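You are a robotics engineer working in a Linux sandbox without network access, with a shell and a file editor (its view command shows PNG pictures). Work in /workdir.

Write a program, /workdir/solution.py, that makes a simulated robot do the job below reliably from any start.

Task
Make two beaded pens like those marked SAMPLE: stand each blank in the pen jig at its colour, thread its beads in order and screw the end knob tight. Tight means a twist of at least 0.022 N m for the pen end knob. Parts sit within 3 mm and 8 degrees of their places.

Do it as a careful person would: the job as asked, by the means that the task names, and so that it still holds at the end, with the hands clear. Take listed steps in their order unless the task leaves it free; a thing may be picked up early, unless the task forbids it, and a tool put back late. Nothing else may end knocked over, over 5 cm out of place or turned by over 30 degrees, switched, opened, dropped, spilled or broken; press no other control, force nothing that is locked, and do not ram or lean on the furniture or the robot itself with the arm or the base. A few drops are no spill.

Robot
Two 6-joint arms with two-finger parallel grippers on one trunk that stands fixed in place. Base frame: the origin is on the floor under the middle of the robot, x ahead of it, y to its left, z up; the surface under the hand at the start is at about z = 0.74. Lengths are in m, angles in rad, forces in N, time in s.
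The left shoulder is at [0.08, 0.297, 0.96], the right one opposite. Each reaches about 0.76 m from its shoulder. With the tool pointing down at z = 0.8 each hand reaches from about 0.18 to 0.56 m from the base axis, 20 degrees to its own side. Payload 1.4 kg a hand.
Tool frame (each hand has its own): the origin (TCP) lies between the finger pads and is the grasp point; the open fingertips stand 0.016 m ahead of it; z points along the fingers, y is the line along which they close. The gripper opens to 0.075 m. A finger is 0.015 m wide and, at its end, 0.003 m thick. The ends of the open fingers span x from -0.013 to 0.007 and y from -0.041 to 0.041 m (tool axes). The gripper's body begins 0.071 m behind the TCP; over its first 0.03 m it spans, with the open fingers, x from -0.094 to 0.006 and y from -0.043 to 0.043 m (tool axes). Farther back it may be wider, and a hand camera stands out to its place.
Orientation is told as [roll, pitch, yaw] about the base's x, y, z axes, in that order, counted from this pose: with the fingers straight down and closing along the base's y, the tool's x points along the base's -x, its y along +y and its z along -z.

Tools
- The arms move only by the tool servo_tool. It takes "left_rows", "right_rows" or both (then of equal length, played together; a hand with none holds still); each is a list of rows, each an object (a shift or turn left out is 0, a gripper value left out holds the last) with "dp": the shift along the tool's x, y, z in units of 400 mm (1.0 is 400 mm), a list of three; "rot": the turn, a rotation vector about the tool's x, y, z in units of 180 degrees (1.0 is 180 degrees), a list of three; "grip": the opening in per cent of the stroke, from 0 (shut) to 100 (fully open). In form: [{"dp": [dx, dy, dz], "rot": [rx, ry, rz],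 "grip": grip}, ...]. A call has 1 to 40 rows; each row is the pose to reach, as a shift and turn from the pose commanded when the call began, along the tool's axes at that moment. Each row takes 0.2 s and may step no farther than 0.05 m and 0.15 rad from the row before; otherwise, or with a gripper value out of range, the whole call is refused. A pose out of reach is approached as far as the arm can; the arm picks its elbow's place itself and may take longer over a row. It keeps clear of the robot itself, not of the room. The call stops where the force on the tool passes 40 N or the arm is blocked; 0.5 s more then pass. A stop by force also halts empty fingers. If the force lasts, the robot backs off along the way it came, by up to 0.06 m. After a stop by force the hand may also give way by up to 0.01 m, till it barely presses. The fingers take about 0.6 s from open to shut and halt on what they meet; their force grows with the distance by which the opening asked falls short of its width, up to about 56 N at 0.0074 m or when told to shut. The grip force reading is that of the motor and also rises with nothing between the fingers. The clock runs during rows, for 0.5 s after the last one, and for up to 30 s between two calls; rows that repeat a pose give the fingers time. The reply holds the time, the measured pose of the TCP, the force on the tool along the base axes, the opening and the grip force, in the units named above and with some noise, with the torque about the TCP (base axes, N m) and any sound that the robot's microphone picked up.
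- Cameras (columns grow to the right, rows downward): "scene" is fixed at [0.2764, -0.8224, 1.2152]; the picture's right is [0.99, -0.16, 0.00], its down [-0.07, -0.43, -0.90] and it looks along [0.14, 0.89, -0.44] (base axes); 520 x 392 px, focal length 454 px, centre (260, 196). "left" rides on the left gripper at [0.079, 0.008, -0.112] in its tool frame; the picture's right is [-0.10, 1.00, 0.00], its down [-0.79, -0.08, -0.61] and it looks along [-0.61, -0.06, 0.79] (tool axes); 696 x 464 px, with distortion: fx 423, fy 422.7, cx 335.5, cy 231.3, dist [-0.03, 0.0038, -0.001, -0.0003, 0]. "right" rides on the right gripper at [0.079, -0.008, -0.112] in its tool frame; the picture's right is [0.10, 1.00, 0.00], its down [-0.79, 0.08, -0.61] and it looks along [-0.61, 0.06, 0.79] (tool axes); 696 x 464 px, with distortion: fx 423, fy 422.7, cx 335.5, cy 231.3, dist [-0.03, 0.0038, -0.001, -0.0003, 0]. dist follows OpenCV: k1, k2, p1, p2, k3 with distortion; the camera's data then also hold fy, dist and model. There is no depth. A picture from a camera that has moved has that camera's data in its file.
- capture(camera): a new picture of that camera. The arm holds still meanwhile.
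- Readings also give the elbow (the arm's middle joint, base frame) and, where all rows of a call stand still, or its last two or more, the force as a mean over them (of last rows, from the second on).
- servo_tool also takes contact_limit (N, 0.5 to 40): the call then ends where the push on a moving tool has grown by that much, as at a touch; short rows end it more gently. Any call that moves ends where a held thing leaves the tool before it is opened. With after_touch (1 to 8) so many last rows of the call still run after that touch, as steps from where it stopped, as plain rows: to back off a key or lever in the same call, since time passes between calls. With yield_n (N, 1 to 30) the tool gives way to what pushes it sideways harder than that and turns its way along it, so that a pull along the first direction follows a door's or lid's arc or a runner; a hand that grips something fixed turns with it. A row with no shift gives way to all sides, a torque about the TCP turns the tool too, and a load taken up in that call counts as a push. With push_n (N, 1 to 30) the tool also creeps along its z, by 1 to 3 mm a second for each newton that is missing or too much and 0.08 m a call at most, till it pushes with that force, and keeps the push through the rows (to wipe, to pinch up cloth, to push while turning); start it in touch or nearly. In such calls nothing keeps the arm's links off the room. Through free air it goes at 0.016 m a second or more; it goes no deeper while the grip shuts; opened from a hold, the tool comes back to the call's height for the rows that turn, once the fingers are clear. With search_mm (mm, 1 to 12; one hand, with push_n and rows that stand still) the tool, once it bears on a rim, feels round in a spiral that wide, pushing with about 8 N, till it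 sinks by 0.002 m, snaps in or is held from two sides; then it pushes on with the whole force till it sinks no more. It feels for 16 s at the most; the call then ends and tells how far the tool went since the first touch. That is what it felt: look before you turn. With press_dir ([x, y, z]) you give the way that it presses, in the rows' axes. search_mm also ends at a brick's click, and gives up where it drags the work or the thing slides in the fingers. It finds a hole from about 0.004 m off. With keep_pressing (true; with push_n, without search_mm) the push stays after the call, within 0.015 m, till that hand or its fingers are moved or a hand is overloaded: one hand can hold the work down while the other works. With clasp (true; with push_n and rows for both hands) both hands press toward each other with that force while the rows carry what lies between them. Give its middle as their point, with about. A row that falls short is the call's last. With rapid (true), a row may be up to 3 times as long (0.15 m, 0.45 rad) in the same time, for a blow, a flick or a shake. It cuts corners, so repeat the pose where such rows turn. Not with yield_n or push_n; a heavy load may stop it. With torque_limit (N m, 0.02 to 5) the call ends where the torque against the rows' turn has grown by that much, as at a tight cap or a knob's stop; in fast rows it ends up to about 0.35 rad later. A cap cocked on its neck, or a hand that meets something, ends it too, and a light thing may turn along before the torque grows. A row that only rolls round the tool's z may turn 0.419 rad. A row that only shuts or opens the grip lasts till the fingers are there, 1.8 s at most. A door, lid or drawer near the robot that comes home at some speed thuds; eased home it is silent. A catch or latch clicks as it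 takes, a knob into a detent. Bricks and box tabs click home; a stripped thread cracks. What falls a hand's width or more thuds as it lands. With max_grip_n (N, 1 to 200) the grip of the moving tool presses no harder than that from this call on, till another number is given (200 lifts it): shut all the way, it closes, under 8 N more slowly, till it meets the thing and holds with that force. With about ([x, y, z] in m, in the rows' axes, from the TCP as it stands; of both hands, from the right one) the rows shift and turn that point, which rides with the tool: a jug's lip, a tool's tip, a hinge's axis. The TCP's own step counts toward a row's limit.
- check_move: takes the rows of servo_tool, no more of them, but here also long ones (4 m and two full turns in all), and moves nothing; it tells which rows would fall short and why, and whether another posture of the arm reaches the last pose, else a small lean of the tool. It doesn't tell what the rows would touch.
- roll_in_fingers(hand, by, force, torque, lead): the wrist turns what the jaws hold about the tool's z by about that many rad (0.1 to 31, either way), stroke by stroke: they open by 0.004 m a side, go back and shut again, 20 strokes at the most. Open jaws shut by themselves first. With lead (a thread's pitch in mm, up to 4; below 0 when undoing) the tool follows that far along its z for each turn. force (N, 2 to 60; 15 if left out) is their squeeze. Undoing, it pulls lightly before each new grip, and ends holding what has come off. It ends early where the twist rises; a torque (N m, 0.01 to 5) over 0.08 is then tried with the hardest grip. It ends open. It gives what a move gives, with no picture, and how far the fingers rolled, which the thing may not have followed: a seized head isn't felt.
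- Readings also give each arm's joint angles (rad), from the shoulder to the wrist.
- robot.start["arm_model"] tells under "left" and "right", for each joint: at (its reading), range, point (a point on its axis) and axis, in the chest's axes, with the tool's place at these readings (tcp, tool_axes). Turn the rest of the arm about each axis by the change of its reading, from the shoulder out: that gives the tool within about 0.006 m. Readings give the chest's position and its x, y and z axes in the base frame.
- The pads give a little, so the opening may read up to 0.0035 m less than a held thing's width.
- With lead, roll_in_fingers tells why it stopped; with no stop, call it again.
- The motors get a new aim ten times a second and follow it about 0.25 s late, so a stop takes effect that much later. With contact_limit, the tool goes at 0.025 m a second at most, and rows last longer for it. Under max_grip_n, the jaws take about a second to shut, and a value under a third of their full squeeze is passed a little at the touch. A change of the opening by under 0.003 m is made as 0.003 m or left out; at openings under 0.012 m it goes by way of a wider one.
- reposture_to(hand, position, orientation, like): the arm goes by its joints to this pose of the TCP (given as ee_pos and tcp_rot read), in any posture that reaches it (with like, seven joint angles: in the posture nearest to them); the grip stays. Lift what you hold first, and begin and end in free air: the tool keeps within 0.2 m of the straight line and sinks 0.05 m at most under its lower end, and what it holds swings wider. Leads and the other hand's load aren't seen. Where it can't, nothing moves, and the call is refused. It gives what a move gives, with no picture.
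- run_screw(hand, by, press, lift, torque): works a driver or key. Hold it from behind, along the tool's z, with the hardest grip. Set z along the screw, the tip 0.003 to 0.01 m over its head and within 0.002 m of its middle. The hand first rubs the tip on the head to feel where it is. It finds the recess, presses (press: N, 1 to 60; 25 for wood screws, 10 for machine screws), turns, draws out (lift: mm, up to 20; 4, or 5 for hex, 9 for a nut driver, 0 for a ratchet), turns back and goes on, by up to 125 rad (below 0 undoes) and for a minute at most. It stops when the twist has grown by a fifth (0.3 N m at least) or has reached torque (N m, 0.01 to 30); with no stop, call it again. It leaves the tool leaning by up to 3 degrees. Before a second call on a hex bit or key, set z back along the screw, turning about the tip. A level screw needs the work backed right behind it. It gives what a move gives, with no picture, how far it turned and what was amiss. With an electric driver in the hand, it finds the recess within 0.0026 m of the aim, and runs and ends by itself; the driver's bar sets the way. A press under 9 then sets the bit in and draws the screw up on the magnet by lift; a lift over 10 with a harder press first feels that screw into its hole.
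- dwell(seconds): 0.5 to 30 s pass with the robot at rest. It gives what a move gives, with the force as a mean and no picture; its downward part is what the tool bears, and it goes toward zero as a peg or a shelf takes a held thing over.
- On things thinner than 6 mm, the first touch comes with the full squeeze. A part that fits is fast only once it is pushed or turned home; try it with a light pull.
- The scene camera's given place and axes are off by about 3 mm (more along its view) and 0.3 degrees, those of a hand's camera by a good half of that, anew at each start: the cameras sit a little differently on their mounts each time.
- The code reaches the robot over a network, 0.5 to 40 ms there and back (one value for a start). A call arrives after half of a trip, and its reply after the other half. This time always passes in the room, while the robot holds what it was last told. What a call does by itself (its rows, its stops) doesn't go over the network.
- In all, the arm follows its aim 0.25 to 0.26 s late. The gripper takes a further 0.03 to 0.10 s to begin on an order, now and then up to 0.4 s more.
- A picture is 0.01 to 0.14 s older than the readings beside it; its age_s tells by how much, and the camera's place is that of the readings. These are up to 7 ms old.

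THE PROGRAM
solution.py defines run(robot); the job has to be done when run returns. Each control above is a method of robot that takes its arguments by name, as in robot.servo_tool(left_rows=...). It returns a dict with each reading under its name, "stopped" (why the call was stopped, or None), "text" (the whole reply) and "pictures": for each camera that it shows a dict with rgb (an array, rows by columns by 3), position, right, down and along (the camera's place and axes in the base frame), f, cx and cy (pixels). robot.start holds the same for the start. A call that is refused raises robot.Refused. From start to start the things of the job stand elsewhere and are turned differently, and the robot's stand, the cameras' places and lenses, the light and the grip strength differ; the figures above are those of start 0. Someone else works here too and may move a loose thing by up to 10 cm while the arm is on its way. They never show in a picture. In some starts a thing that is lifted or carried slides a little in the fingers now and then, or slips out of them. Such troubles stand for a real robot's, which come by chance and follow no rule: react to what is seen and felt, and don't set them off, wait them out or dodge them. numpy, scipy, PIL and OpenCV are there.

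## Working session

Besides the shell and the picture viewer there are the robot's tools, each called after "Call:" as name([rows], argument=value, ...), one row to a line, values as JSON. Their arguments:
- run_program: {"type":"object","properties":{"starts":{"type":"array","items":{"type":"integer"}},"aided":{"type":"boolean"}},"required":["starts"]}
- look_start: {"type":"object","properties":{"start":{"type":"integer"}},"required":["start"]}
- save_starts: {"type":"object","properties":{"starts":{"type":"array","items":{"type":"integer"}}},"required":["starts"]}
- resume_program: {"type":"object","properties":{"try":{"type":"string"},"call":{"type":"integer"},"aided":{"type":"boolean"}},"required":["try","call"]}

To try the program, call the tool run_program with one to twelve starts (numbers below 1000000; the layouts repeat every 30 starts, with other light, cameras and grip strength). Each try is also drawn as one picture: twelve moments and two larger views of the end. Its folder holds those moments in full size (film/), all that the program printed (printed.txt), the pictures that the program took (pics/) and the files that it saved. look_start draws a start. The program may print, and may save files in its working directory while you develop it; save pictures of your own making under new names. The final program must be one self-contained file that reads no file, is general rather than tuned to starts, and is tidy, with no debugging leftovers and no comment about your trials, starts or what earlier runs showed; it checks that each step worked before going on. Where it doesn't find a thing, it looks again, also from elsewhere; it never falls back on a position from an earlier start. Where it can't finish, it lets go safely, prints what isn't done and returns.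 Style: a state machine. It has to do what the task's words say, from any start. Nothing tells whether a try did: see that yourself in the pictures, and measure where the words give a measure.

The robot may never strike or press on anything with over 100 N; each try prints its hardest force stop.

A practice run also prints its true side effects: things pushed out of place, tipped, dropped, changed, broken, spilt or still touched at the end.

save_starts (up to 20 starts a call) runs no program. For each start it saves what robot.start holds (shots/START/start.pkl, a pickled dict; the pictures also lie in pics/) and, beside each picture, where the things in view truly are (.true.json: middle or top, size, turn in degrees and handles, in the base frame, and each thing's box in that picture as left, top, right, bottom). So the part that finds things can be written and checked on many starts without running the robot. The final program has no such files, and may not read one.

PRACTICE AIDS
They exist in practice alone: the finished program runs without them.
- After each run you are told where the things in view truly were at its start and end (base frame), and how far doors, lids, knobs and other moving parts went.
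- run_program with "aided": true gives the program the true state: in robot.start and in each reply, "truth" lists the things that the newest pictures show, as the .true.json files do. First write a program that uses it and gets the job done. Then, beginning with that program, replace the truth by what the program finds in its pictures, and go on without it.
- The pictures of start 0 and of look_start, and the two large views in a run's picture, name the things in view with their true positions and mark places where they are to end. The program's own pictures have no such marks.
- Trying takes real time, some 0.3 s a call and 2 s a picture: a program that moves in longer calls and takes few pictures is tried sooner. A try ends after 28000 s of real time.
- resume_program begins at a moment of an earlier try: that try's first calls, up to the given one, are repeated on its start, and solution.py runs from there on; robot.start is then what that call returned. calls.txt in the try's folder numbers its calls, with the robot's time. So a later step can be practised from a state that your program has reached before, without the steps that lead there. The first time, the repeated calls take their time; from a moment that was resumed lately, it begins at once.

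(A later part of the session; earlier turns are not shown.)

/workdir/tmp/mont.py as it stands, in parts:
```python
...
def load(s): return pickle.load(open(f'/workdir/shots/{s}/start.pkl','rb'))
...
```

View /workdir/tmp/s0big.png

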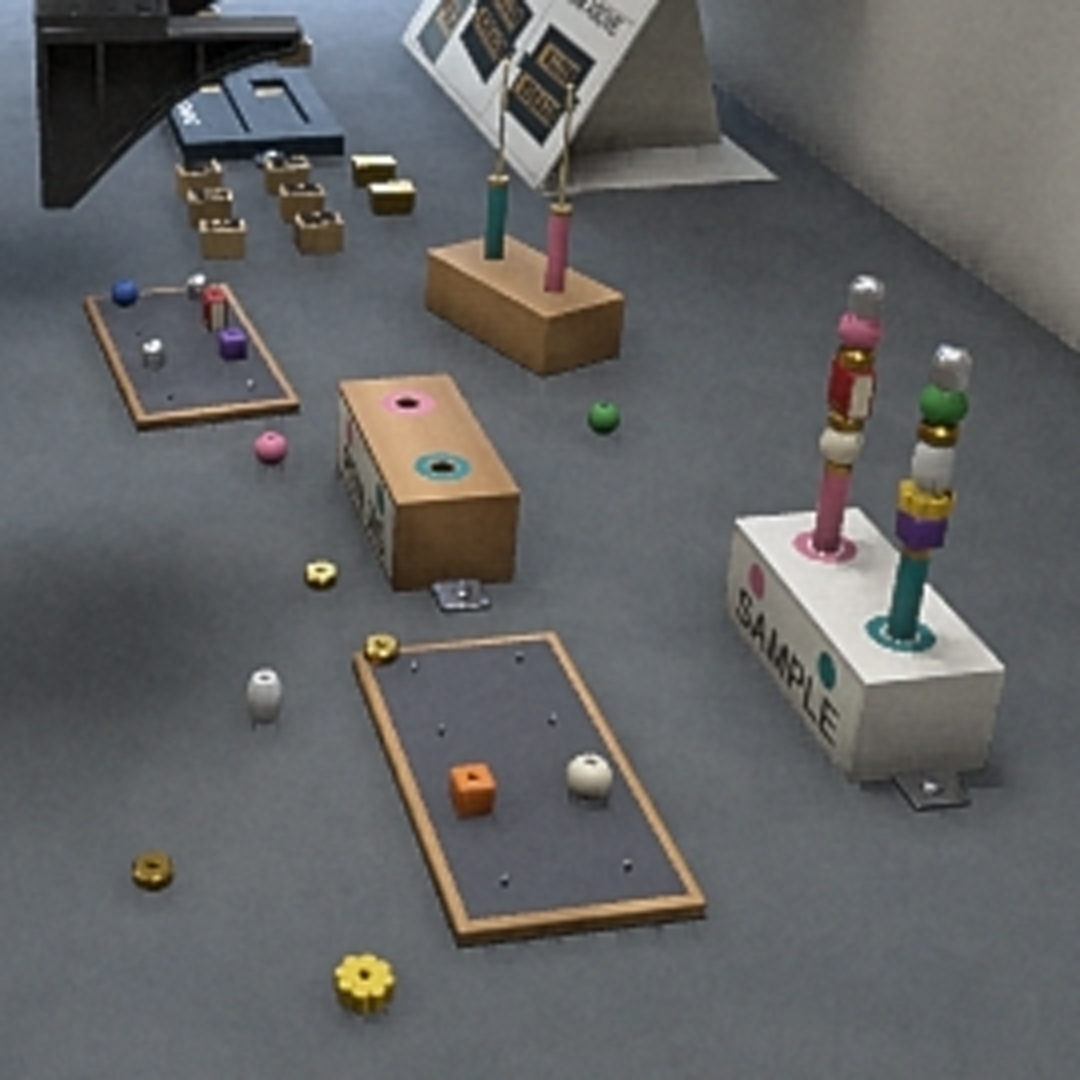

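View /workdir/tmp/scenes0.png

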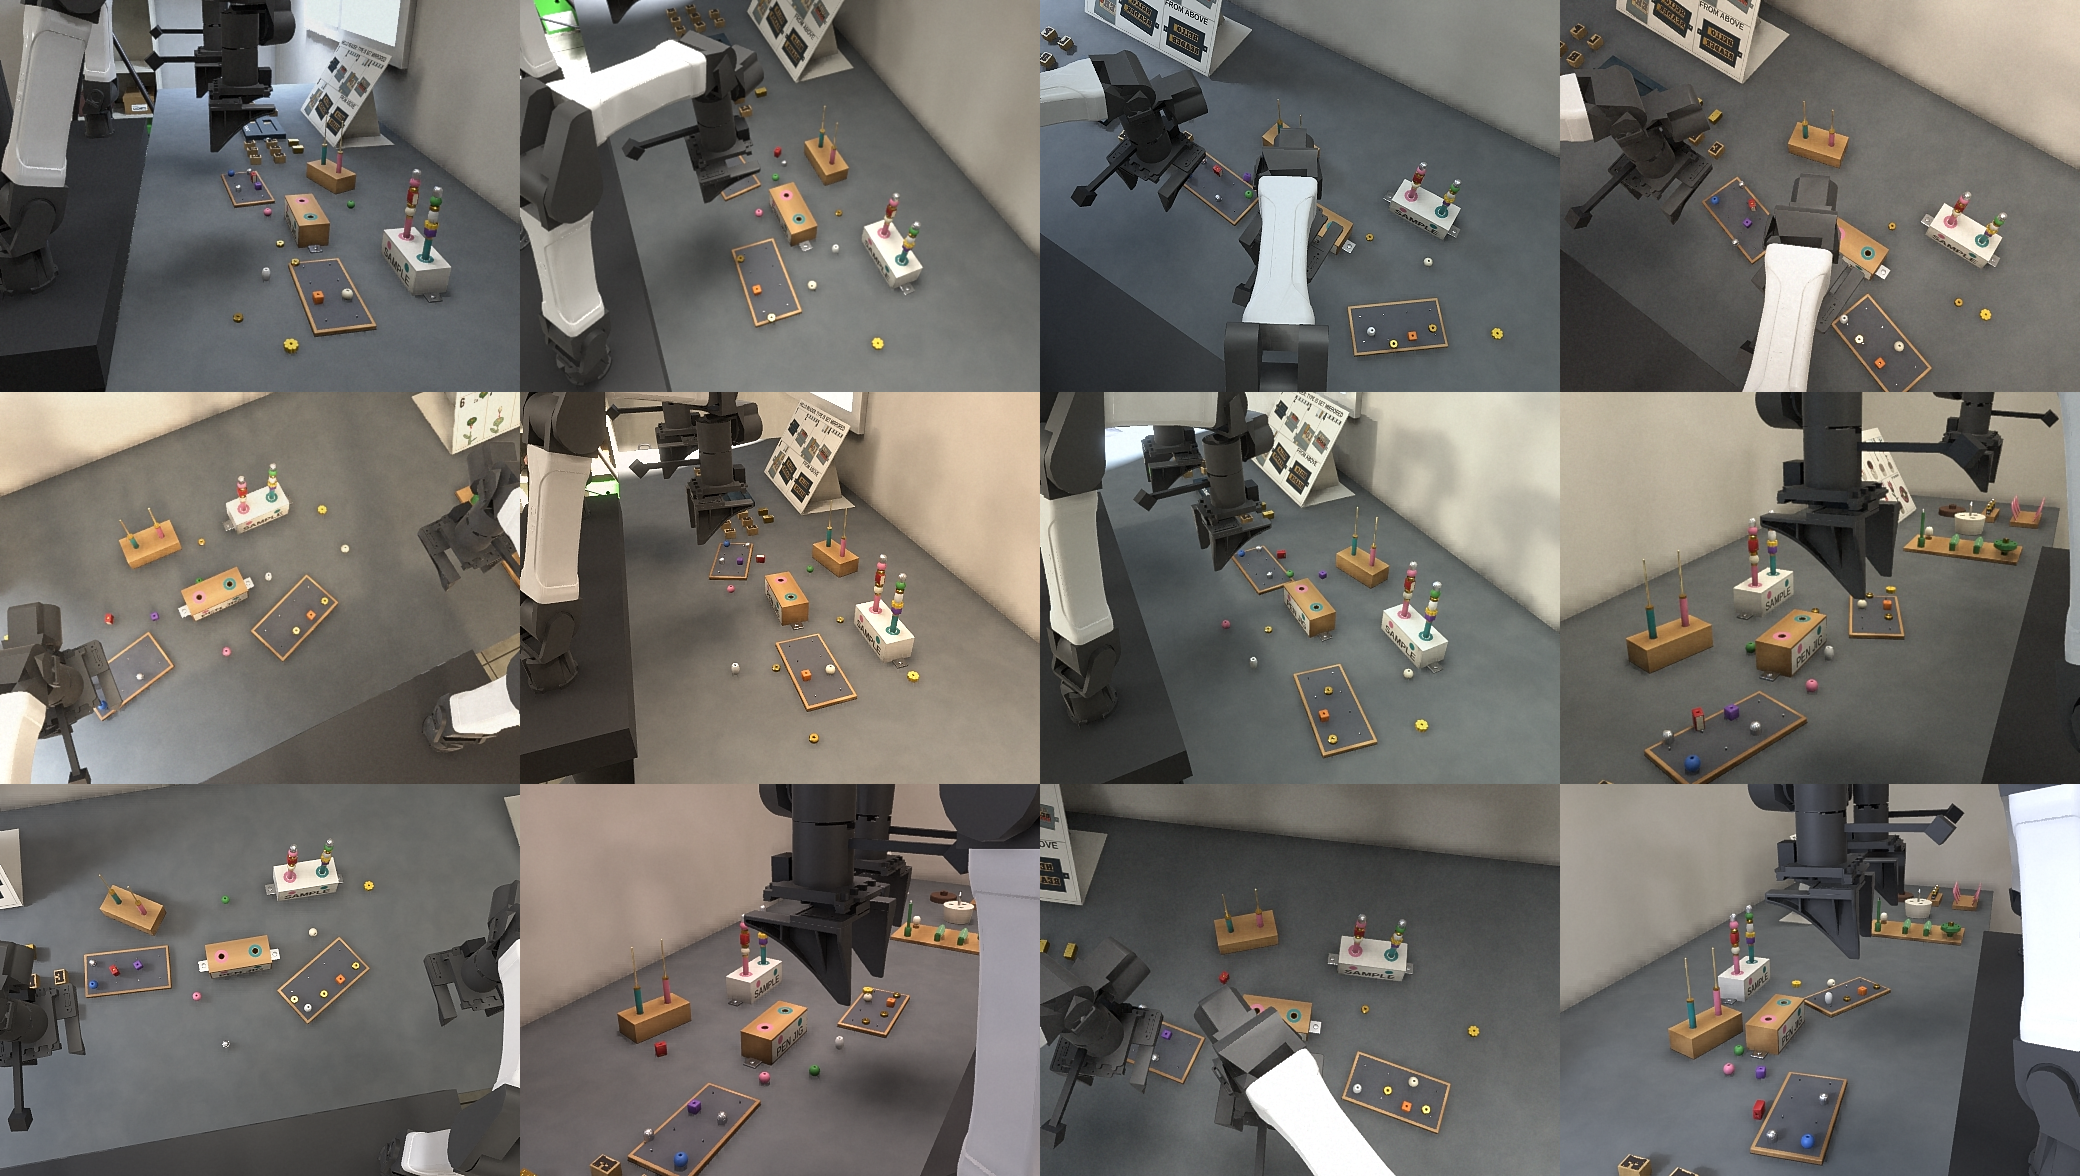

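View /workdir/tmp/scenes1.png

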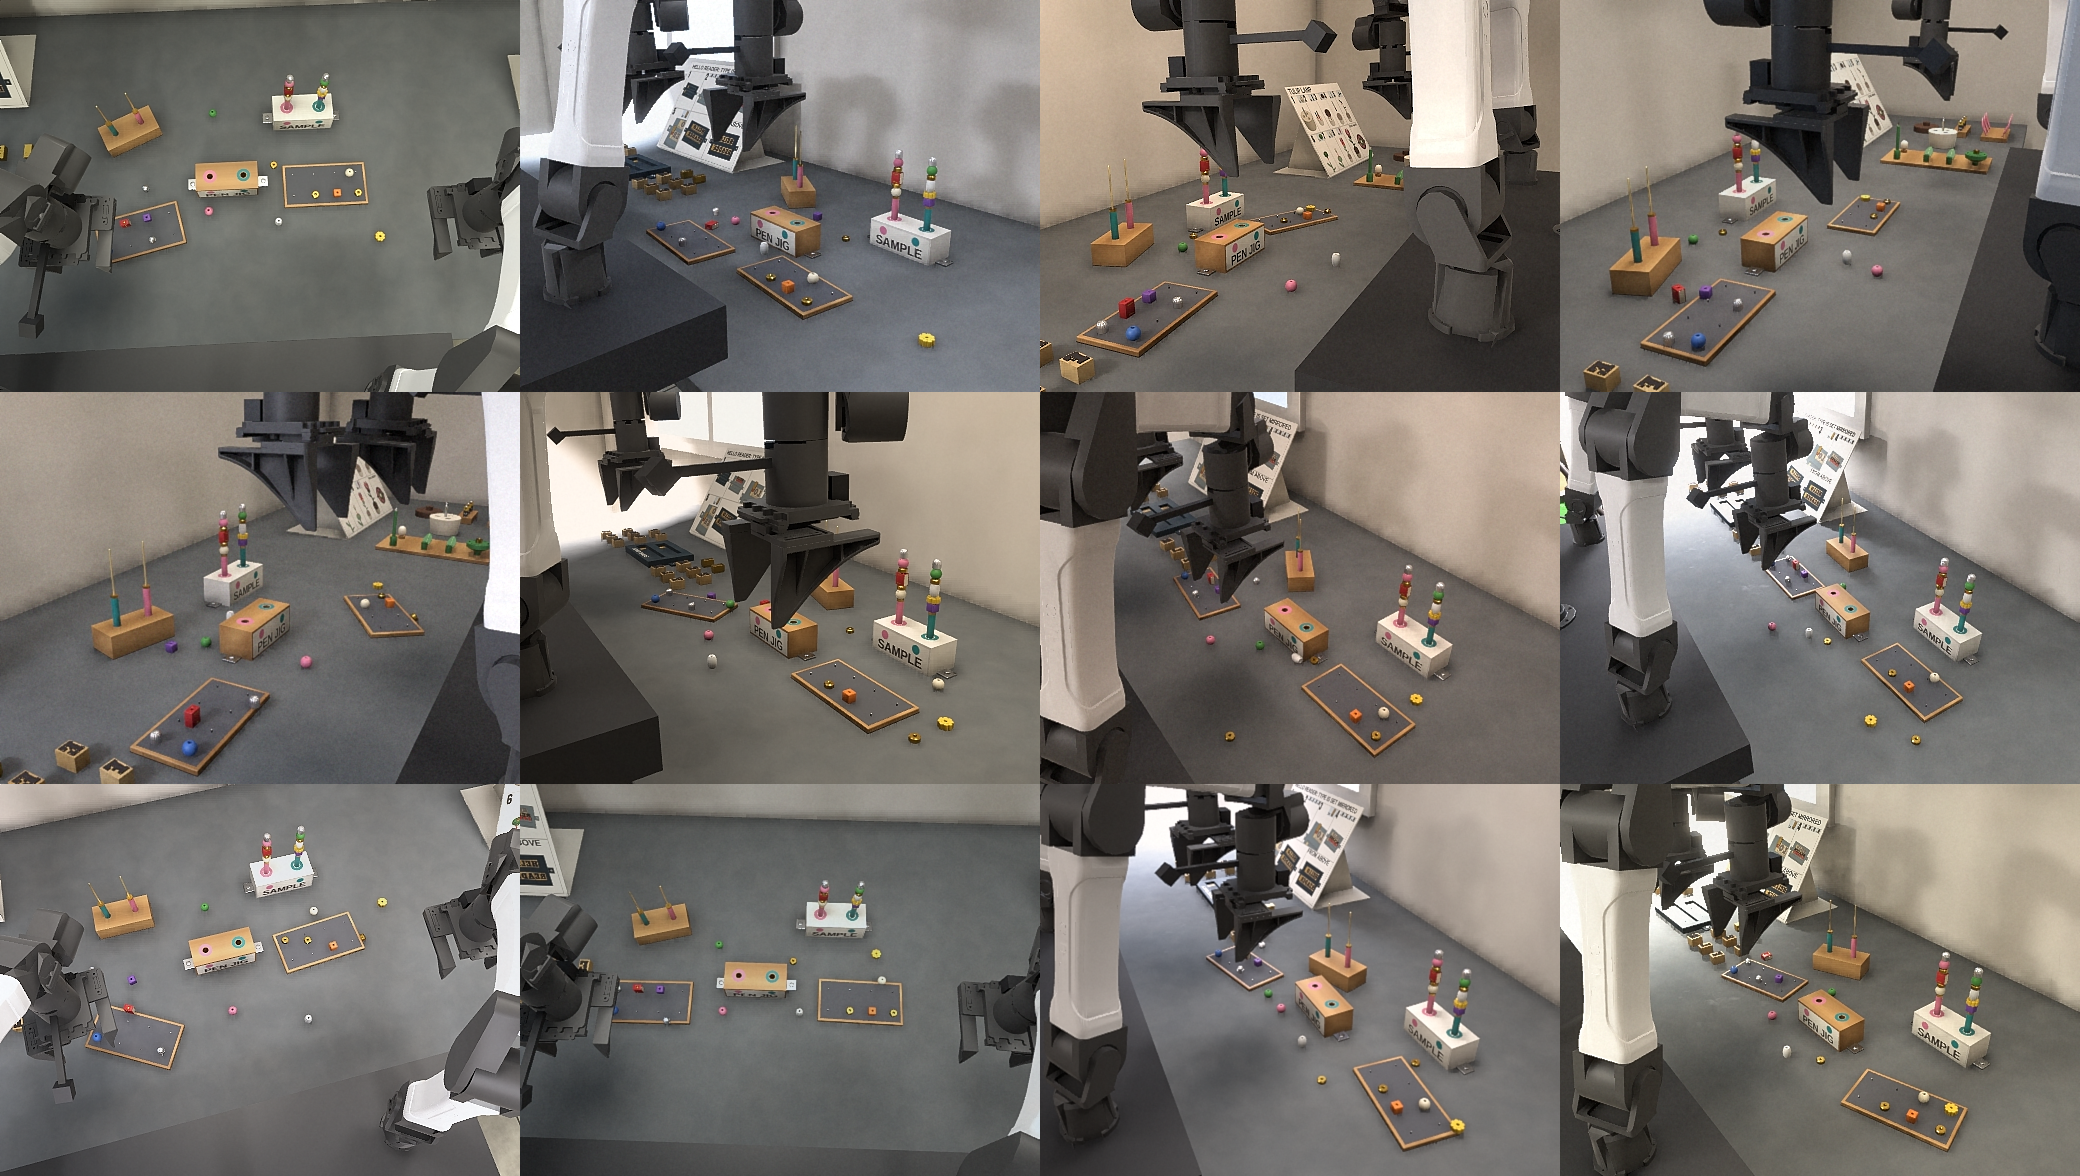

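```bash
cd /workdir; cat > tmp/stats.py <<'E'
import json,pickle,numpy as np,collections
allt=collections.defaultdict(list)
for s in range(30):
    th={}
    for c in ['scene','left','right']:
        for t in json.load(open(f'shots/{s}/pics/000_{c}.true.json'))['things']:
            th[(t['name'],tuple(t['centre']))]=t
    for (n,c),t in th.items(): allt[n].append((s,t))
for n,l in allt.items():
    C=np.array([t['centre'] for s,t in l])
    print(n,len(l),'x',C[:,0].min(),C[:,0].max(),'y',C[:,1].min(),C[:,1].max(),'z',sorted(set(C[:,2].tolist())),'sizes',set(tuple(t['size']) for s,t in l),'tilt',set(t['tilt'] for s,t in l), set(k for s,t in l for k in t))
for s in range(30):
    d=pickle.load(open(f'shots/{s}/start.pkl','rb'))
    p=d['pictures']
    print(s,d['left_ee_pos'],d['right_ee_pos'],d['chest position'],p['scene']['position'],p['scene']['f'],p['left']['f'],p['right']['f'],p['left']['rgb'].shape,p['scene']['rgb'].shape)
E
python3 tmp/stats.py
```

```text
pink pen blank 30 x 0.6 0.717 y -0.11 0.149 z [0.827] sizes {(0.012, 0.012, 0.164)} tilt {0} {'size', 'box', 'tilt', 'centre', 'yaw', 'foot_top_z', 'name'}
cream ball bead 30 x 0.382 0.601 y -0.409 -0.099 z [0.748, 0.749, 0.756] sizes {(0.018, 0.018, 0.016)} tilt {0, 59, 100, 38} {'size', 'box', 'tilt', 'centre', 'yaw', 'foot_top_z', 'name'}
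gold spacer bead 90 x 0.269 0.634 y -0.488 0.058 z [0.744, 0.747, 0.748, 0.75, 0.752] sizes {(0.016, 0.016, 0.008)} tilt {0, 180, 22, 58, 29} {'size', 'box', 'tilt', 'centre', 'yaw', 'foot_top_z', 'name'}
red book bead 30 x 0.414 0.65 y -0.01 0.287 z [0.746, 0.749, 0.751, 0.759] sizes {(0.018, 0.012, 0.022)} tilt {0, 90} {'size', 'box', 'tilt', 'centre', 'yaw', 'foot_top_z', 'name'}
pink ball bead 30 x 0.317 0.521 y -0.112 0.22 z [0.748] sizes {(0.018, 0.018, 0.016)} tilt {0} {'size', 'box', 'tilt', 'centre', 'yaw', 'foot_top_z', 'name'}
teal pen blank 30 x 0.585 0.733 y -0.052 0.207 z [0.827] sizes {(0.012, 0.012, 0.164)} tilt {0} {'size', 'box', 'tilt', 'centre', 'yaw', 'foot_top_z', 'name'}
purple cube bead 30 x 0.421 0.631 y -0.092 0.231 z [0.747, 0.752, 0.755] sizes {(0.015, 0.015, 0.015)} tilt {0, 40, 90} {'size', 'box', 'tilt', 'centre', 'yaw', 'foot_top_z', 'name'}
yellow daisy bead 30 x 0.363 0.649 y -0.509 -0.227 z [0.745, 0.753] sizes {(0.021, 0.021, 0.01)} tilt {0, 180} {'size', 'box', 'tilt', 'centre', 'yaw', 'foot_top_z', 'name'}
white barrel bead 30 x 0.313 0.576 y -0.299 0.021 z [0.747, 0.75, 0.758] sizes {(0.015, 0.015, 0.021)} tilt {0, 180, 85} {'size', 'box', 'tilt', 'centre', 'yaw', 'foot_top_z', 'name'}
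green ball bead 30 x 0.394 0.663 y -0.128 0.201 z [0.748, 0.756] sizes {(0.018, 0.018, 0.016)} tilt {0, 180} {'size', 'box', 'tilt', 'centre', 'yaw', 'foot_top_z', 'name'}
pen end knob 60 x 0.324 0.685 y -0.044 0.323 z [0.747, 0.748, 0.756] sizes {(0.014, 0.014, 0.016)} tilt {0, 90} {'size', 'box', 'tilt', 'centre', 'yaw', 'foot_top_z', 'name'}
blue ball bead 27 x 0.339 0.493 y 0.048 0.308 z [0.756] sizes {(0.018, 0.018, 0.016)} tilt {0} {'size', 'box', 'tilt', 'centre', 'yaw', 'foot_top_z', 'name'}
bead board 23 x 0.37 0.483 y -0.341 0.27 z [0.746] sizes {(0.18, 0.095, 0.012)} tilt {0} {'size', 'box', 'tilt', 'centre', 'yaw', 'foot_top_z', 'name'}
orange cube bead 5 x 0.362 0.439 y -0.299 -0.181 z [0.755] sizes {(0.015, 0.015, 0.015)} tilt {0} {'size', 'box', 'tilt', 'centre', 'yaw', 'foot_top_z', 'name'}
letter f block 4 x 0.453 0.453 y 0.235 0.285 z [0.752] sizes {(0.02, 0.03, 0.023)} tilt {0} {'size', 'box', 'tilt', 'centre', 'yaw', 'foot_top_z', 'name'}
lamp leaf 1 x 0.318 0.318 y -0.608 -0.608 z [0.766] sizes {(0.06, 0.023, 0.033)} tilt {2} {'size', 'box', 'tilt', 'centre', 'yaw', 'foot_top_z', 'name'}
0 [0.3066, 0.2503, 0.9748] [0.3184, -0.0976, 0.9746] [0.0001, -0.0001, 0.96] [ 0.2764 -0.8224  1.2152] 454.4 423.0 423.0 (464, 696, 3) (392, 520, 3)
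1 [0.2633, 0.4569, 1.0157] [0.3159, -0.1075, 0.9749] [0.0001, -0.0001, 0.9599] [ 0.2455 -0.6264  1.5776] 452.1 423.0 423.0 (464, 696, 3) (392, 520, 3)
2 [0.3054, 0.133, 0.9751] [0.3106, -0.1207, 0.9748] [-0.0, -0.0, 0.96] [ 0.1076 -0.3044  1.7427] 512.0 423.0 423.0 (464, 696, 3) (392, 520, 3)
3 [0.3046, 0.1347, 0.9752] [0.2961, -0.1547, 0.9749] [0.0001, 0.0002, 0.9601] [ 0.1822 -0.2757  1.7125] 497.8 423.0 423.0 (464, 696, 3) (392, 520, 3)
4 [0.324, 0.2249, 0.9748] [0.2784, -0.4373, 0.9718] [0.0001, 0.0001, 0.96] [1.7880e-01 1.0000e-03 1.7329e+00] 470.0 423.0 423.0 (464, 696, 3) (392, 520, 3)
5 [0.2913, 0.163, 1.0079] [0.3181, -0.0995, 0.9747] [-0.0002, -0.0001, 0.9601] [ 0.237  -0.8592  1.3392] 440.3 423.0 423.0 (464, 696, 3) (392, 520, 3)
6 [0.2568, 0.096, 1.0027] [0.2972, -0.1528, 0.9747] [-0.0, -0.0, 0.9601] [ 0.1448 -0.8196  1.4125] 465.1 423.0 423.0 (464, 696, 3) (392, 520, 3)
7 [0.2989, 0.1491, 0.9751] [0.2793, -0.4367, 0.9738] [0.0, -0.0, 0.96] [0.1335 0.6478 1.1539] 538.5 423.0 423.0 (464, 696, 3) (392, 520, 3)
8 [0.3237, 0.2232, 0.9751] [0.2762, -0.4431, 0.9725] [-0.0002, 0.0001, 0.9599] [ 0.1907 -0.0858  1.7691] 496.6 423.0 423.0 (464, 696, 3) (392, 520, 3)
9 [0.2509, 0.1054, 1.0263] [0.3065, -0.1301, 1.0026] [-0.0001, 0.0, 0.9599] [0.0975 0.5431 1.2244] 518.5 423.0 423.0 (464, 696, 3) (392, 520, 3)
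10 [0.2964, 0.1528, 0.9751] [0.2601, -0.0802, 0.9994] [0.0001, -0.0, 0.96] [ 0.1573 -0.1307  1.7292] 538.5 423.0 423.0 (464, 696, 3) (392, 520, 3)
11 [0.2992, 0.1458, 1.0124] [0.3076, -0.1305, 1.0039] [0.0, 0.0001, 0.96] [0.1572 0.6997 1.1991] 499.5 423.0 423.0 (464, 696, 3) (392, 520, 3)
12 [0.2861, 0.1724, 1.0111] [0.2836, -0.4298, 0.9735] [-0.0001, 0.0001, 0.96] [ 0.1733 -0.0951  1.7366] 481.8 423.0 423.0 (464, 696, 3) (392, 520, 3)
13 [0.3182, 0.0996, 0.9744] [0.3376, -0.203, 0.9747] [-0.0, 0.0, 0.9601] [-0.1108 -0.8404  1.1343] 538.5 423.0 423.0 (464, 696, 3) (392, 520, 3)
14 [0.3079, 0.2462, 0.9749] [0.2902, -0.4139, 0.9729] [0.0, 0.0001, 0.9599] [0.0162 0.7266 1.0724] 513.7 423.0 423.0 (464, 696, 3) (392, 520, 3)
15 [0.2891, 0.2688, 0.9753] [0.2953, -0.4068, 0.9723] [-0.0, 0.0001, 0.9599] [0.1137 0.7419 1.1306] 529.9 423.0 423.0 (464, 696, 3) (392, 520, 3)
16 [0.2972, 0.1515, 1.0238] [0.2662, -0.0687, 1.015] [-0.0001, -0.0002, 0.96] [0.0884 0.6626 1.1416] 538.5 423.0 423.0 (464, 696, 3) (392, 520, 3)
17 [0.304, 0.1351, 0.975] [0.2551, -0.4718, 0.9748] [-0.0001, 0.0002, 0.96] [ 0.0184 -0.8787  1.1471] 538.5 423.0 423.0 (464, 696, 3) (392, 520, 3)
18 [0.2973, 0.1506, 1.0165] [0.3085, -0.1281, 0.975] [-0.0002, 0.0, 0.9599] [ 0.0611 -0.6664  1.3568] 473.0 423.0 423.0 (464, 696, 3) (392, 520, 3)
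19 [0.3102, 0.1261, 1.0071] [0.2971, -0.1512, 0.975] [0.0001, -0.0, 0.9599] [ 0.0481 -0.81    1.3614] 448.1 423.0 423.0 (464, 696, 3) (392, 520, 3)
20 [0.2933, 0.1588, 0.9751] [0.2735, -0.4517, 0.9749] [-0.0001, 0.0, 0.96] [ 0.0522 -0.0515  1.7443] 507.1 423.0 423.0 (464, 696, 3) (392, 520, 3)
21 [0.2772, 0.1881, 1.0328] [0.2914, -0.4195, 1.0017] [-0.0, -0.0001, 0.9602] [ 0.1363 -0.1035  1.714 ] 474.0 423.0 423.0 (464, 696, 3) (392, 520, 3)
22 [0.3092, 0.124, 0.9991] [0.3066, -0.1304, 0.975] [-0.0, 0.0001, 0.96] [ 0.1089 -0.8015  1.3457] 506.2 423.0 423.0 (464, 696, 3) (392, 520, 3)
23 [0.3032, 0.1432, 0.9757] [0.3089, -0.1281, 0.9988] [-0.0001, -0.0002, 0.96] [-0.0069 -0.7494  1.3407] 503.1 423.0 423.0 (464, 696, 3) (392, 520, 3)
24 [0.2608, 0.0796, 1.009] [0.292, -0.1619, 0.975] [-0.0, -0.0001, 0.96] [ 0.2478 -0.6067  1.576 ] 453.7 423.0 423.0 (464, 696, 3) (392, 520, 3)
25 [0.3192, 0.2306, 0.9748] [0.3002, -0.4016, 0.9729] [-0.0001, -0.0, 0.9601] [ 0.1287 -0.0224  1.8347] 495.9 423.0 423.0 (464, 696, 3) (392, 520, 3)
26 [0.3205, 0.2312, 1.0174] [0.2855, -0.4254, 0.9714] [-0.0, -0.0, 0.9601] [-0.0411  0.6143  1.1229] 491.6 423.0 423.0 (464, 696, 3) (392, 520, 3)
27 [0.2521, 0.1018, 1.01] [0.3157, -0.1076, 0.9749] [-0.0, 0.0, 0.9601] [ 0.1553 -0.2019  1.7511] 529.3 423.0 423.0 (464, 696, 3) (392, 520, 3)
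28 [0.296, 0.1541, 0.9751] [0.3063, -0.1323, 1.0055] [-0.0, -0.0001, 0.96] [ 2.000e-04 -7.457e-01  1.227e+00] 480.1 423.0 423.0 (464, 696, 3) (392, 520, 3)
29 [0.3261, 0.2227, 0.9745] [0.2692, -0.043, 0.9752] [-0.0001, 0.0001, 0.96] [ 0.3352 -0.5867  1.4052] 434.5 423.0 423.0 (464, 696, 3) (392, 520, 3)
```

```bash
cd /workdir; cat > tmp/stats2.py <<'E'
import json,pickle,numpy as np,collections
for s in range(30):
    th={}
    for c in ['scene','left','right']:
        for t in json.load(open(f'shots/{s}/pics/000_{c}.true.json'))['things']:
            th[(t['name'],tuple(t['centre']))]=t
    odd=[(t['name'],t['tilt'],t['yaw'],t['centre']) for t in th.values() if t['tilt']!=0 or (('bead' in t['name'] or 'knob' in t['name']) and 'board' not in t['name'] and t['foot_top_z'][0] not in (0.74,0.748))]
    on=[t['name'].split()[0] for t in th.values() if t['foot_top_z'][0]==0.748]
    print(s,odd,'| on board',on)
    print('     blanks',[(t['centre'][:2]) for t in th.values() if 'blank' in t['name']])
E
python3 tmp/stats2.py
```

```text
0 [] | on board ['cream', 'red', 'purple', 'gold', 'pen', 'pen', 'blue']
     blanks [[0.628, 0.148], [0.606, 0.204]]
1 [('cream ball bead', 38, 15.0, [0.47, -0.26, 0.749])] | on board ['gold', 'purple', 'gold', 'pen', 'orange']
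     blanks [[0.64, 0.003], [0.639, 0.063]]
2 [('purple cube bead', 40, 38.0, [0.515, 0.106, 0.752])] | on board ['gold', 'red', 'white', 'gold', 'green', 'pen', 'pen', 'blue']
     blanks [[0.625, 0.035], [0.633, 0.094]]
3 [('green ball bead', 180, -66.0, [0.486, -0.036, 0.748])] | on board ['cream', 'red', 'purple', 'white', 'gold', 'pen', 'pen', 'blue']
     blanks [[0.666, 0.026], [0.65, 0.084]]
4 [('white barrel bead', 180, -12.0, [0.491, -0.164, 0.75])] | on board ['gold', 'gold', 'pen', 'pen', 'blue']
     blanks [[0.669, 0.016], [0.669, 0.076]]
5 [('red book bead', 90, 137.0, [0.498, 0.12, 0.749])] | on board ['cream', 'purple', 'pen', 'pen', 'blue']
     blanks [[0.686, 0.018], [0.673, 0.077]]
6 [('red book bead', 90, 160.0, [0.538, 0.093, 0.749])] | on board ['gold', 'gold', 'green', 'pen', 'pen', 'blue']
     blanks [[0.695, -0.084], [0.68, -0.026]]
7 [] | on board ['cream', 'gold', 'red', 'purple', 'gold', 'pen', 'pen', 'blue']
     blanks [[0.67, 0.009], [0.688, 0.066]]
8 [('cream ball bead', 59, -132.0, [0.531, -0.256, 0.749])] | on board ['gold', 'red', 'gold', 'purple', 'white', 'gold', 'pen', 'blue']
     blanks [[0.625, 0.092], [0.657, 0.143]]
9 [] | on board ['cream', 'gold', 'gold', 'purple', 'yellow', 'gold', 'pen', 'pen', 'blue']
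     blanks [[0.717, -0.11], [0.733, -0.052]]
10 [('green ball bead', 180, 5.0, [0.496, 0.089, 0.748]), ('pen end knob', 90, 77.0, [0.488, 0.222, 0.747])] | on board ['cream', 'gold', 'purple', 'white', 'gold', 'pen', 'blue']
     blanks [[0.685, 0.02], [0.665, 0.077]]
11 [('cream ball bead', 100, 45.0, [0.471, -0.28, 0.749]), ('red book bead', 90, -166.0, [0.43, 0.18, 0.749])] | on board ['gold', 'white', 'gold', 'pen', 'pen', 'blue']
     blanks [[0.6, -0.01], [0.617, 0.048]]
12 [] | on board ['cream', 'gold', 'red', 'purple', 'gold', 'pen', 'blue']
     blanks [[0.634, 0.143], [0.609, 0.198]]
13 [('red book bead', 90, -72.0, [0.436, 0.011, 0.746])] | on board ['cream', 'gold', 'gold', 'pen', 'blue', 'orange']
     blanks [[0.672, 0.008], [0.704, 0.058]]
14 [] | on board ['cream', 'gold', 'red', 'purple', 'yellow', 'gold', 'pen', 'pen', 'blue']
     blanks [[0.692, 0.05], [0.673, 0.106]]
15 [] | on board ['gold', 'purple', 'yellow', 'gold', 'pen', 'pen', 'blue', 'orange']
     blanks [[0.651, 0.131], [0.635, 0.189]]
16 [('gold spacer bead', 58, 146.0, [0.288, -0.25, 0.748])] | on board ['cream', 'gold', 'red', 'pen', 'pen', 'blue']
     blanks [[0.666, 0.033], [0.681, 0.091]]
17 [('purple cube bead', 90, -148.0, [0.485, 0.123, 0.747])] | on board ['gold', 'green', 'pen', 'pen', 'blue']
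     blanks [[0.695, -0.042], [0.711, 0.016]]
18 [('gold spacer bead', 29, -131.0, [0.483, -0.169, 0.747]), ('white barrel bead', 85, 156.0, [0.46, -0.145, 0.747])] | on board ['cream', 'gold', 'red', 'purple', 'pen', 'blue']
     blanks [[0.624, 0.057], [0.658, 0.107]]
19 [] | on board ['cream', 'red', 'purple', 'gold', 'pen', 'pen', 'blue']
     blanks [[0.653, 0.046], [0.655, 0.106]]
20 [('gold spacer bead', 58, 113.0, [0.461, -0.394, 0.748])] | on board ['red', 'gold', 'gold', 'pen', 'blue']
     blanks [[0.635, 0.07], [0.635, 0.13]]
21 [] | on board ['cream', 'gold', 'red', 'purple', 'gold', 'pen', 'pen', 'orange', 'blue']
     blanks [[0.635, 0.149], [0.619, 0.207]]
22 [('gold spacer bead', 180, -62.0, [0.577, -0.289, 0.744]), ('pen end knob', 90, -83.0, [0.491, 0.218, 0.747])] | on board ['cream', 'red', 'purple', 'yellow', 'gold', 'pen', 'blue']
     blanks [[0.602, -0.005], [0.585, 0.052]]
23 [('red book bead', 90, -93.0, [0.556, 0.178, 0.746])] | on board ['cream', 'gold', 'purple', 'yellow', 'gold', 'pen', 'pen', 'blue']
     blanks [[0.681, 0.001], [0.654, 0.055]]
24 [] | on board ['cream', 'red', 'purple', 'yellow', 'gold', 'pen', 'pen', 'blue']
     blanks [[0.641, -0.109], [0.643, -0.049]]
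25 [('lamp leaf', 2, -90.0, [0.318, -0.608, 0.766])] | on board ['cream', 'gold', 'gold', 'green', 'pen', 'lamp']
     blanks [[0.642, 0.125], [0.666, 0.18]]
26 [] | on board ['cream', 'gold', 'red', 'gold', 'gold', 'pen', 'pen', 'blue']
     blanks [[0.671, 0.119], [0.706, 0.168]]
27 [] | on board ['red', 'gold', 'purple', 'gold', 'pen', 'pen', 'blue']
     blanks [[0.677, 0.014], [0.649, 0.068]]
28 [('yellow daisy bead', 180, 33.0, [0.443, -0.443, 0.745]), ('pen end knob', 90, -104.0, [0.536, 0.17, 0.747])] | on board ['cream', 'red', 'purple', 'gold', 'pen', 'blue']
     blanks [[0.654, -0.001], [0.679, 0.054]]
29 [('gold spacer bead', 22, 16.0, [0.543, -0.014, 0.75])] | on board ['cream', 'gold', 'red', 'purple', 'yellow', 'gold', 'green', 'pen', 'pen', 'orange']
     blanks [[0.698, 0.137], [0.72, 0.192]]
```

View /workdir/tmp/scenes2.png

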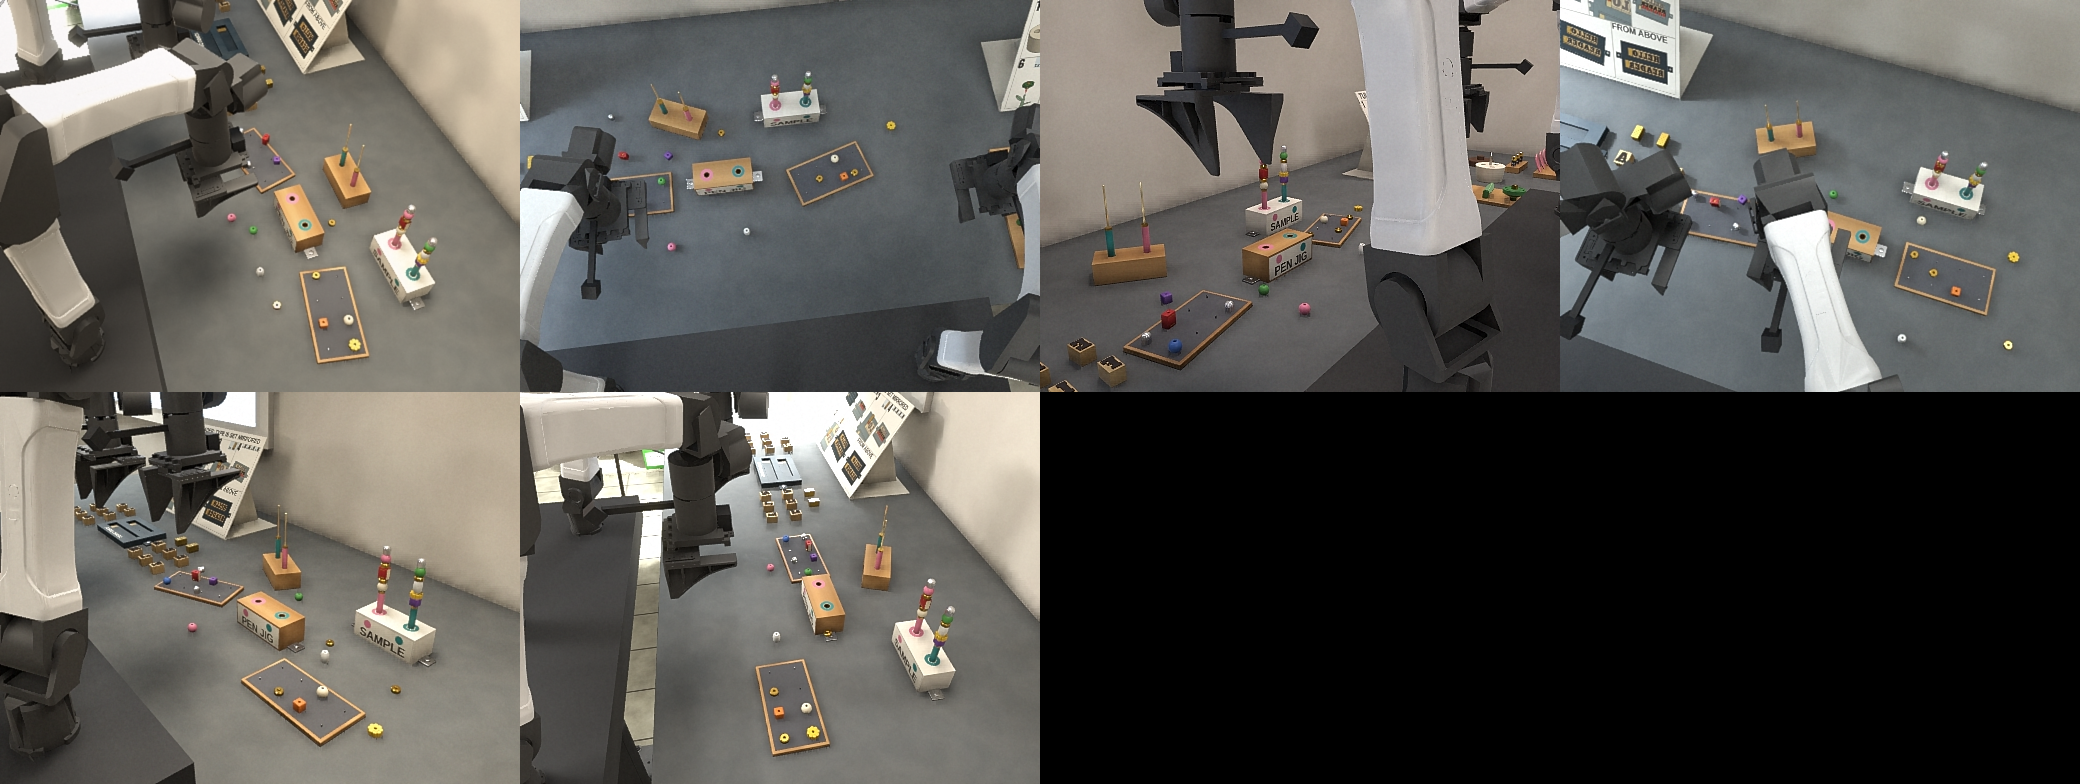

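```bash
cd /workdir; cat > tmp/kin0.py <<'E'
import pickle,numpy as np
from scipy.spatial.transform import Rotation as Ro
np.set_printoptions(precision=4,suppress=True,linewidth=160)
for s in [0,1,4]:
  d=pickle.load(open(f'shots/{s}/start.pkl','rb'))
  for h in ['left','right']:
    m=d['arm_model'][h]
    idx=[0,1,3,4,5,6]
    P=np.array(m['point'])[idx];A=np.array(m['axis'])[idx];q=np.array(m['at'])[idx]
    A/=np.linalg.norm(A,axis=1)[:,None]
    # to zero config
    T=np.eye(4);P0=[];A0=[]
    for i in range(6):
        P0.append(T[:3,:3]@P[i]+T[:3,3]);A0.append(T[:3,:3]@A[i])
        R=Ro.from_rotvec(-A[i]*q[i]).as_matrix();M=np.eye(4);M[:3,:3]=R;M[:3,3]=P[i]-R@P[i];T=T@M
    print(s,h);print(np.hstack([P0,A0]));print(T[:3,:3]@m['tcp']+T[:3,3]);print(T[:3,:3]@np.array(m['tool_axes']).T)
    p=d['pictures'][h]; 
    r=d[h+'_tcp_rot']; R=Ro.from_euler('xyz',r).as_matrix()@np.diag([-1,1,-1])
    print('cam',R.T@(p['position']-d[h+'_ee_pos']),R.T@p['right'],R.T@p['down'],R.T@p['along'],p['cx'],p['cy'],p['dist'])
E
python3 tmp/kin0.py
```

```text
0 left
[[ 0.06    0.3    -0.0409  0.      0.     -1.    ]
 [ 0.08    0.2999  0.      0.0001  1.      0.    ]
 [ 0.08    0.3     0.264   0.0001  1.      0.    ]
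 [ 0.02    0.3     0.509   0.0001  1.      0.    ]
 [-0.0195  0.3     0.583  -1.      0.0001  0.0001]
 [ 0.02    0.2646  0.583   0.0001  1.      0.0001]]
[0.064  0.1336 0.583 ]
[[ 1.      0.     -0.0001]
 [-0.0001 -0.0001 -1.    ]
 [-0.      1.     -0.0001]]
cam [ 0.0806  0.0086 -0.113 ] [-0.0982  0.9951  0.001 ] [-0.7864 -0.077  -0.6128] [-0.6098 -0.0609  0.7902] 335.5 231.3 [-0.03    0.0038 -0.001  -0.0003  0.    ]
0 right
[[ 0.06   -0.3    -0.0409  0.      0.      1.    ]
 [ 0.08   -0.3     0.     -0.0001  1.      0.    ]
 [ 0.08   -0.3     0.264  -0.0001  1.     -0.    ]
 [ 0.0199 -0.3     0.5089 -0.0001  1.      0.    ]
 [-0.0197 -0.3     0.583   1.      0.0001  0.0001]
 [ 0.0198 -0.2648  0.583  -0.0001  1.     -0.    ]]
[ 0.0639 -0.1337  0.583 ]
[[ 1.      0.     -0.0001]
 [ 0.0001 -0.      1.    ]
 [-0.     -1.     -0.    ]]
cam [ 0.0792 -0.0074 -0.1119] [ 0.0976  0.9952 -0.0004] [-0.7864  0.077  -0.6128] [-0.6099  0.0601  0.7903] 335.5 231.3 [-0.03    0.0038 -0.001  -0.0003  0.    ]
1 left
[[ 0.06    0.3    -0.0409  0.      0.     -1.    ]
 [ 0.08    0.3     0.      0.      1.      0.    ]
 [ 0.08    0.2999  0.264   0.      1.      0.    ]
 [ 0.02    0.3     0.509   0.      1.      0.    ]
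 [-0.0195  0.3     0.5831 -1.      0.      0.    ]
 [ 0.0199  0.2648  0.5831  0.      1.      0.    ]]
[0.064  0.1338 0.5831]
[[ 1.     -0.0001 -0.    ]
 [-0.     -0.     -1.    ]
 [ 0.      1.     -0.    ]]
cam [ 0.0803  0.0089 -0.1131] [-0.0987  0.9951 -0.0001] [-0.7879 -0.0782 -0.6108] [-0.6079 -0.0602  0.7917] 335.5 231.3 [-0.03    0.0038 -0.001  -0.0003  0.    ]
1 right
[[ 0.06   -0.3    -0.0409  0.      0.      1.    ]
 [ 0.08   -0.2999 -0.      0.      1.      0.    ]
 [ 0.08   -0.3     0.264   0.      1.      0.    ]
 [ 0.0201 -0.3     0.509   0.      1.      0.    ]
 [-0.0195 -0.3     0.583   1.     -0.     -0.    ]
 [ 0.0201 -0.2647  0.5829  0.      1.      0.    ]]
[ 0.0641 -0.1337  0.583 ]
[[ 1.     -0.0001  0.    ]
 [-0.      0.      1.    ]
 [-0.0001 -1.      0.    ]]
cam [ 0.0791 -0.0069 -0.1119] [0.0965 0.9953 0.0005] [-0.787   0.0766 -0.6122] [-0.6094  0.0587  0.7907] 335.5 231.3 [-0.03    0.0038 -0.001  -0.0003  0.    ]
4 left
[[ 0.06    0.3    -0.0409  0.      0.     -1.    ]
 [ 0.08    0.3     0.     -0.0001  1.      0.    ]
 [ 0.08    0.3     0.264  -0.0001  1.     -0.    ]
 [ 0.0199  0.3     0.509  -0.0001  1.     -0.    ]
 [-0.0196  0.3     0.583  -1.     -0.0001  0.0001]
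 [ 0.0199  0.2648  0.583  -0.0001  1.     -0.    ]]
[0.0639 0.1338 0.583 ]
[[ 1.     -0.      0.0001]
 [ 0.0001  0.     -1.    ]
 [ 0.      1.      0.    ]]
cam [ 0.0798  0.0092 -0.113 ] [-0.0965  0.9954  0.0019] [-0.7868 -0.0751 -0.6126] [-0.6096 -0.0606  0.7905] 335.5 231.3 [-0.03    0.0038 -0.001  -0.0003  0.    ]
4 right
[[ 0.06   -0.3    -0.0409  0.      0.      1.    ]
 [ 0.08   -0.3    -0.     -0.      1.      0.    ]
 [ 0.08   -0.2999  0.264  -0.      1.      0.    ]
 [ 0.0201 -0.3     0.5089 -0.      1.      0.    ]
 [-0.0195 -0.3     0.5829  1.     -0.0001 -0.0001]
 [ 0.02   -0.2647  0.5828  0.0001  1.      0.0001]]
[ 0.0641 -0.1337  0.5829]
[[ 1.     -0.0001  0.0001]
 [-0.0001  0.0001  1.    ]
 [-0.0001 -1.      0.0001]]
cam [ 0.0789 -0.0071 -0.112 ] [0.0974 0.9953 0.0013] [-0.7871  0.0778 -0.6118] [-0.609   0.0585  0.791 ] 335.5 231.3 [-0.03    0.0038 -0.001  -0.0003  0.    ]
```

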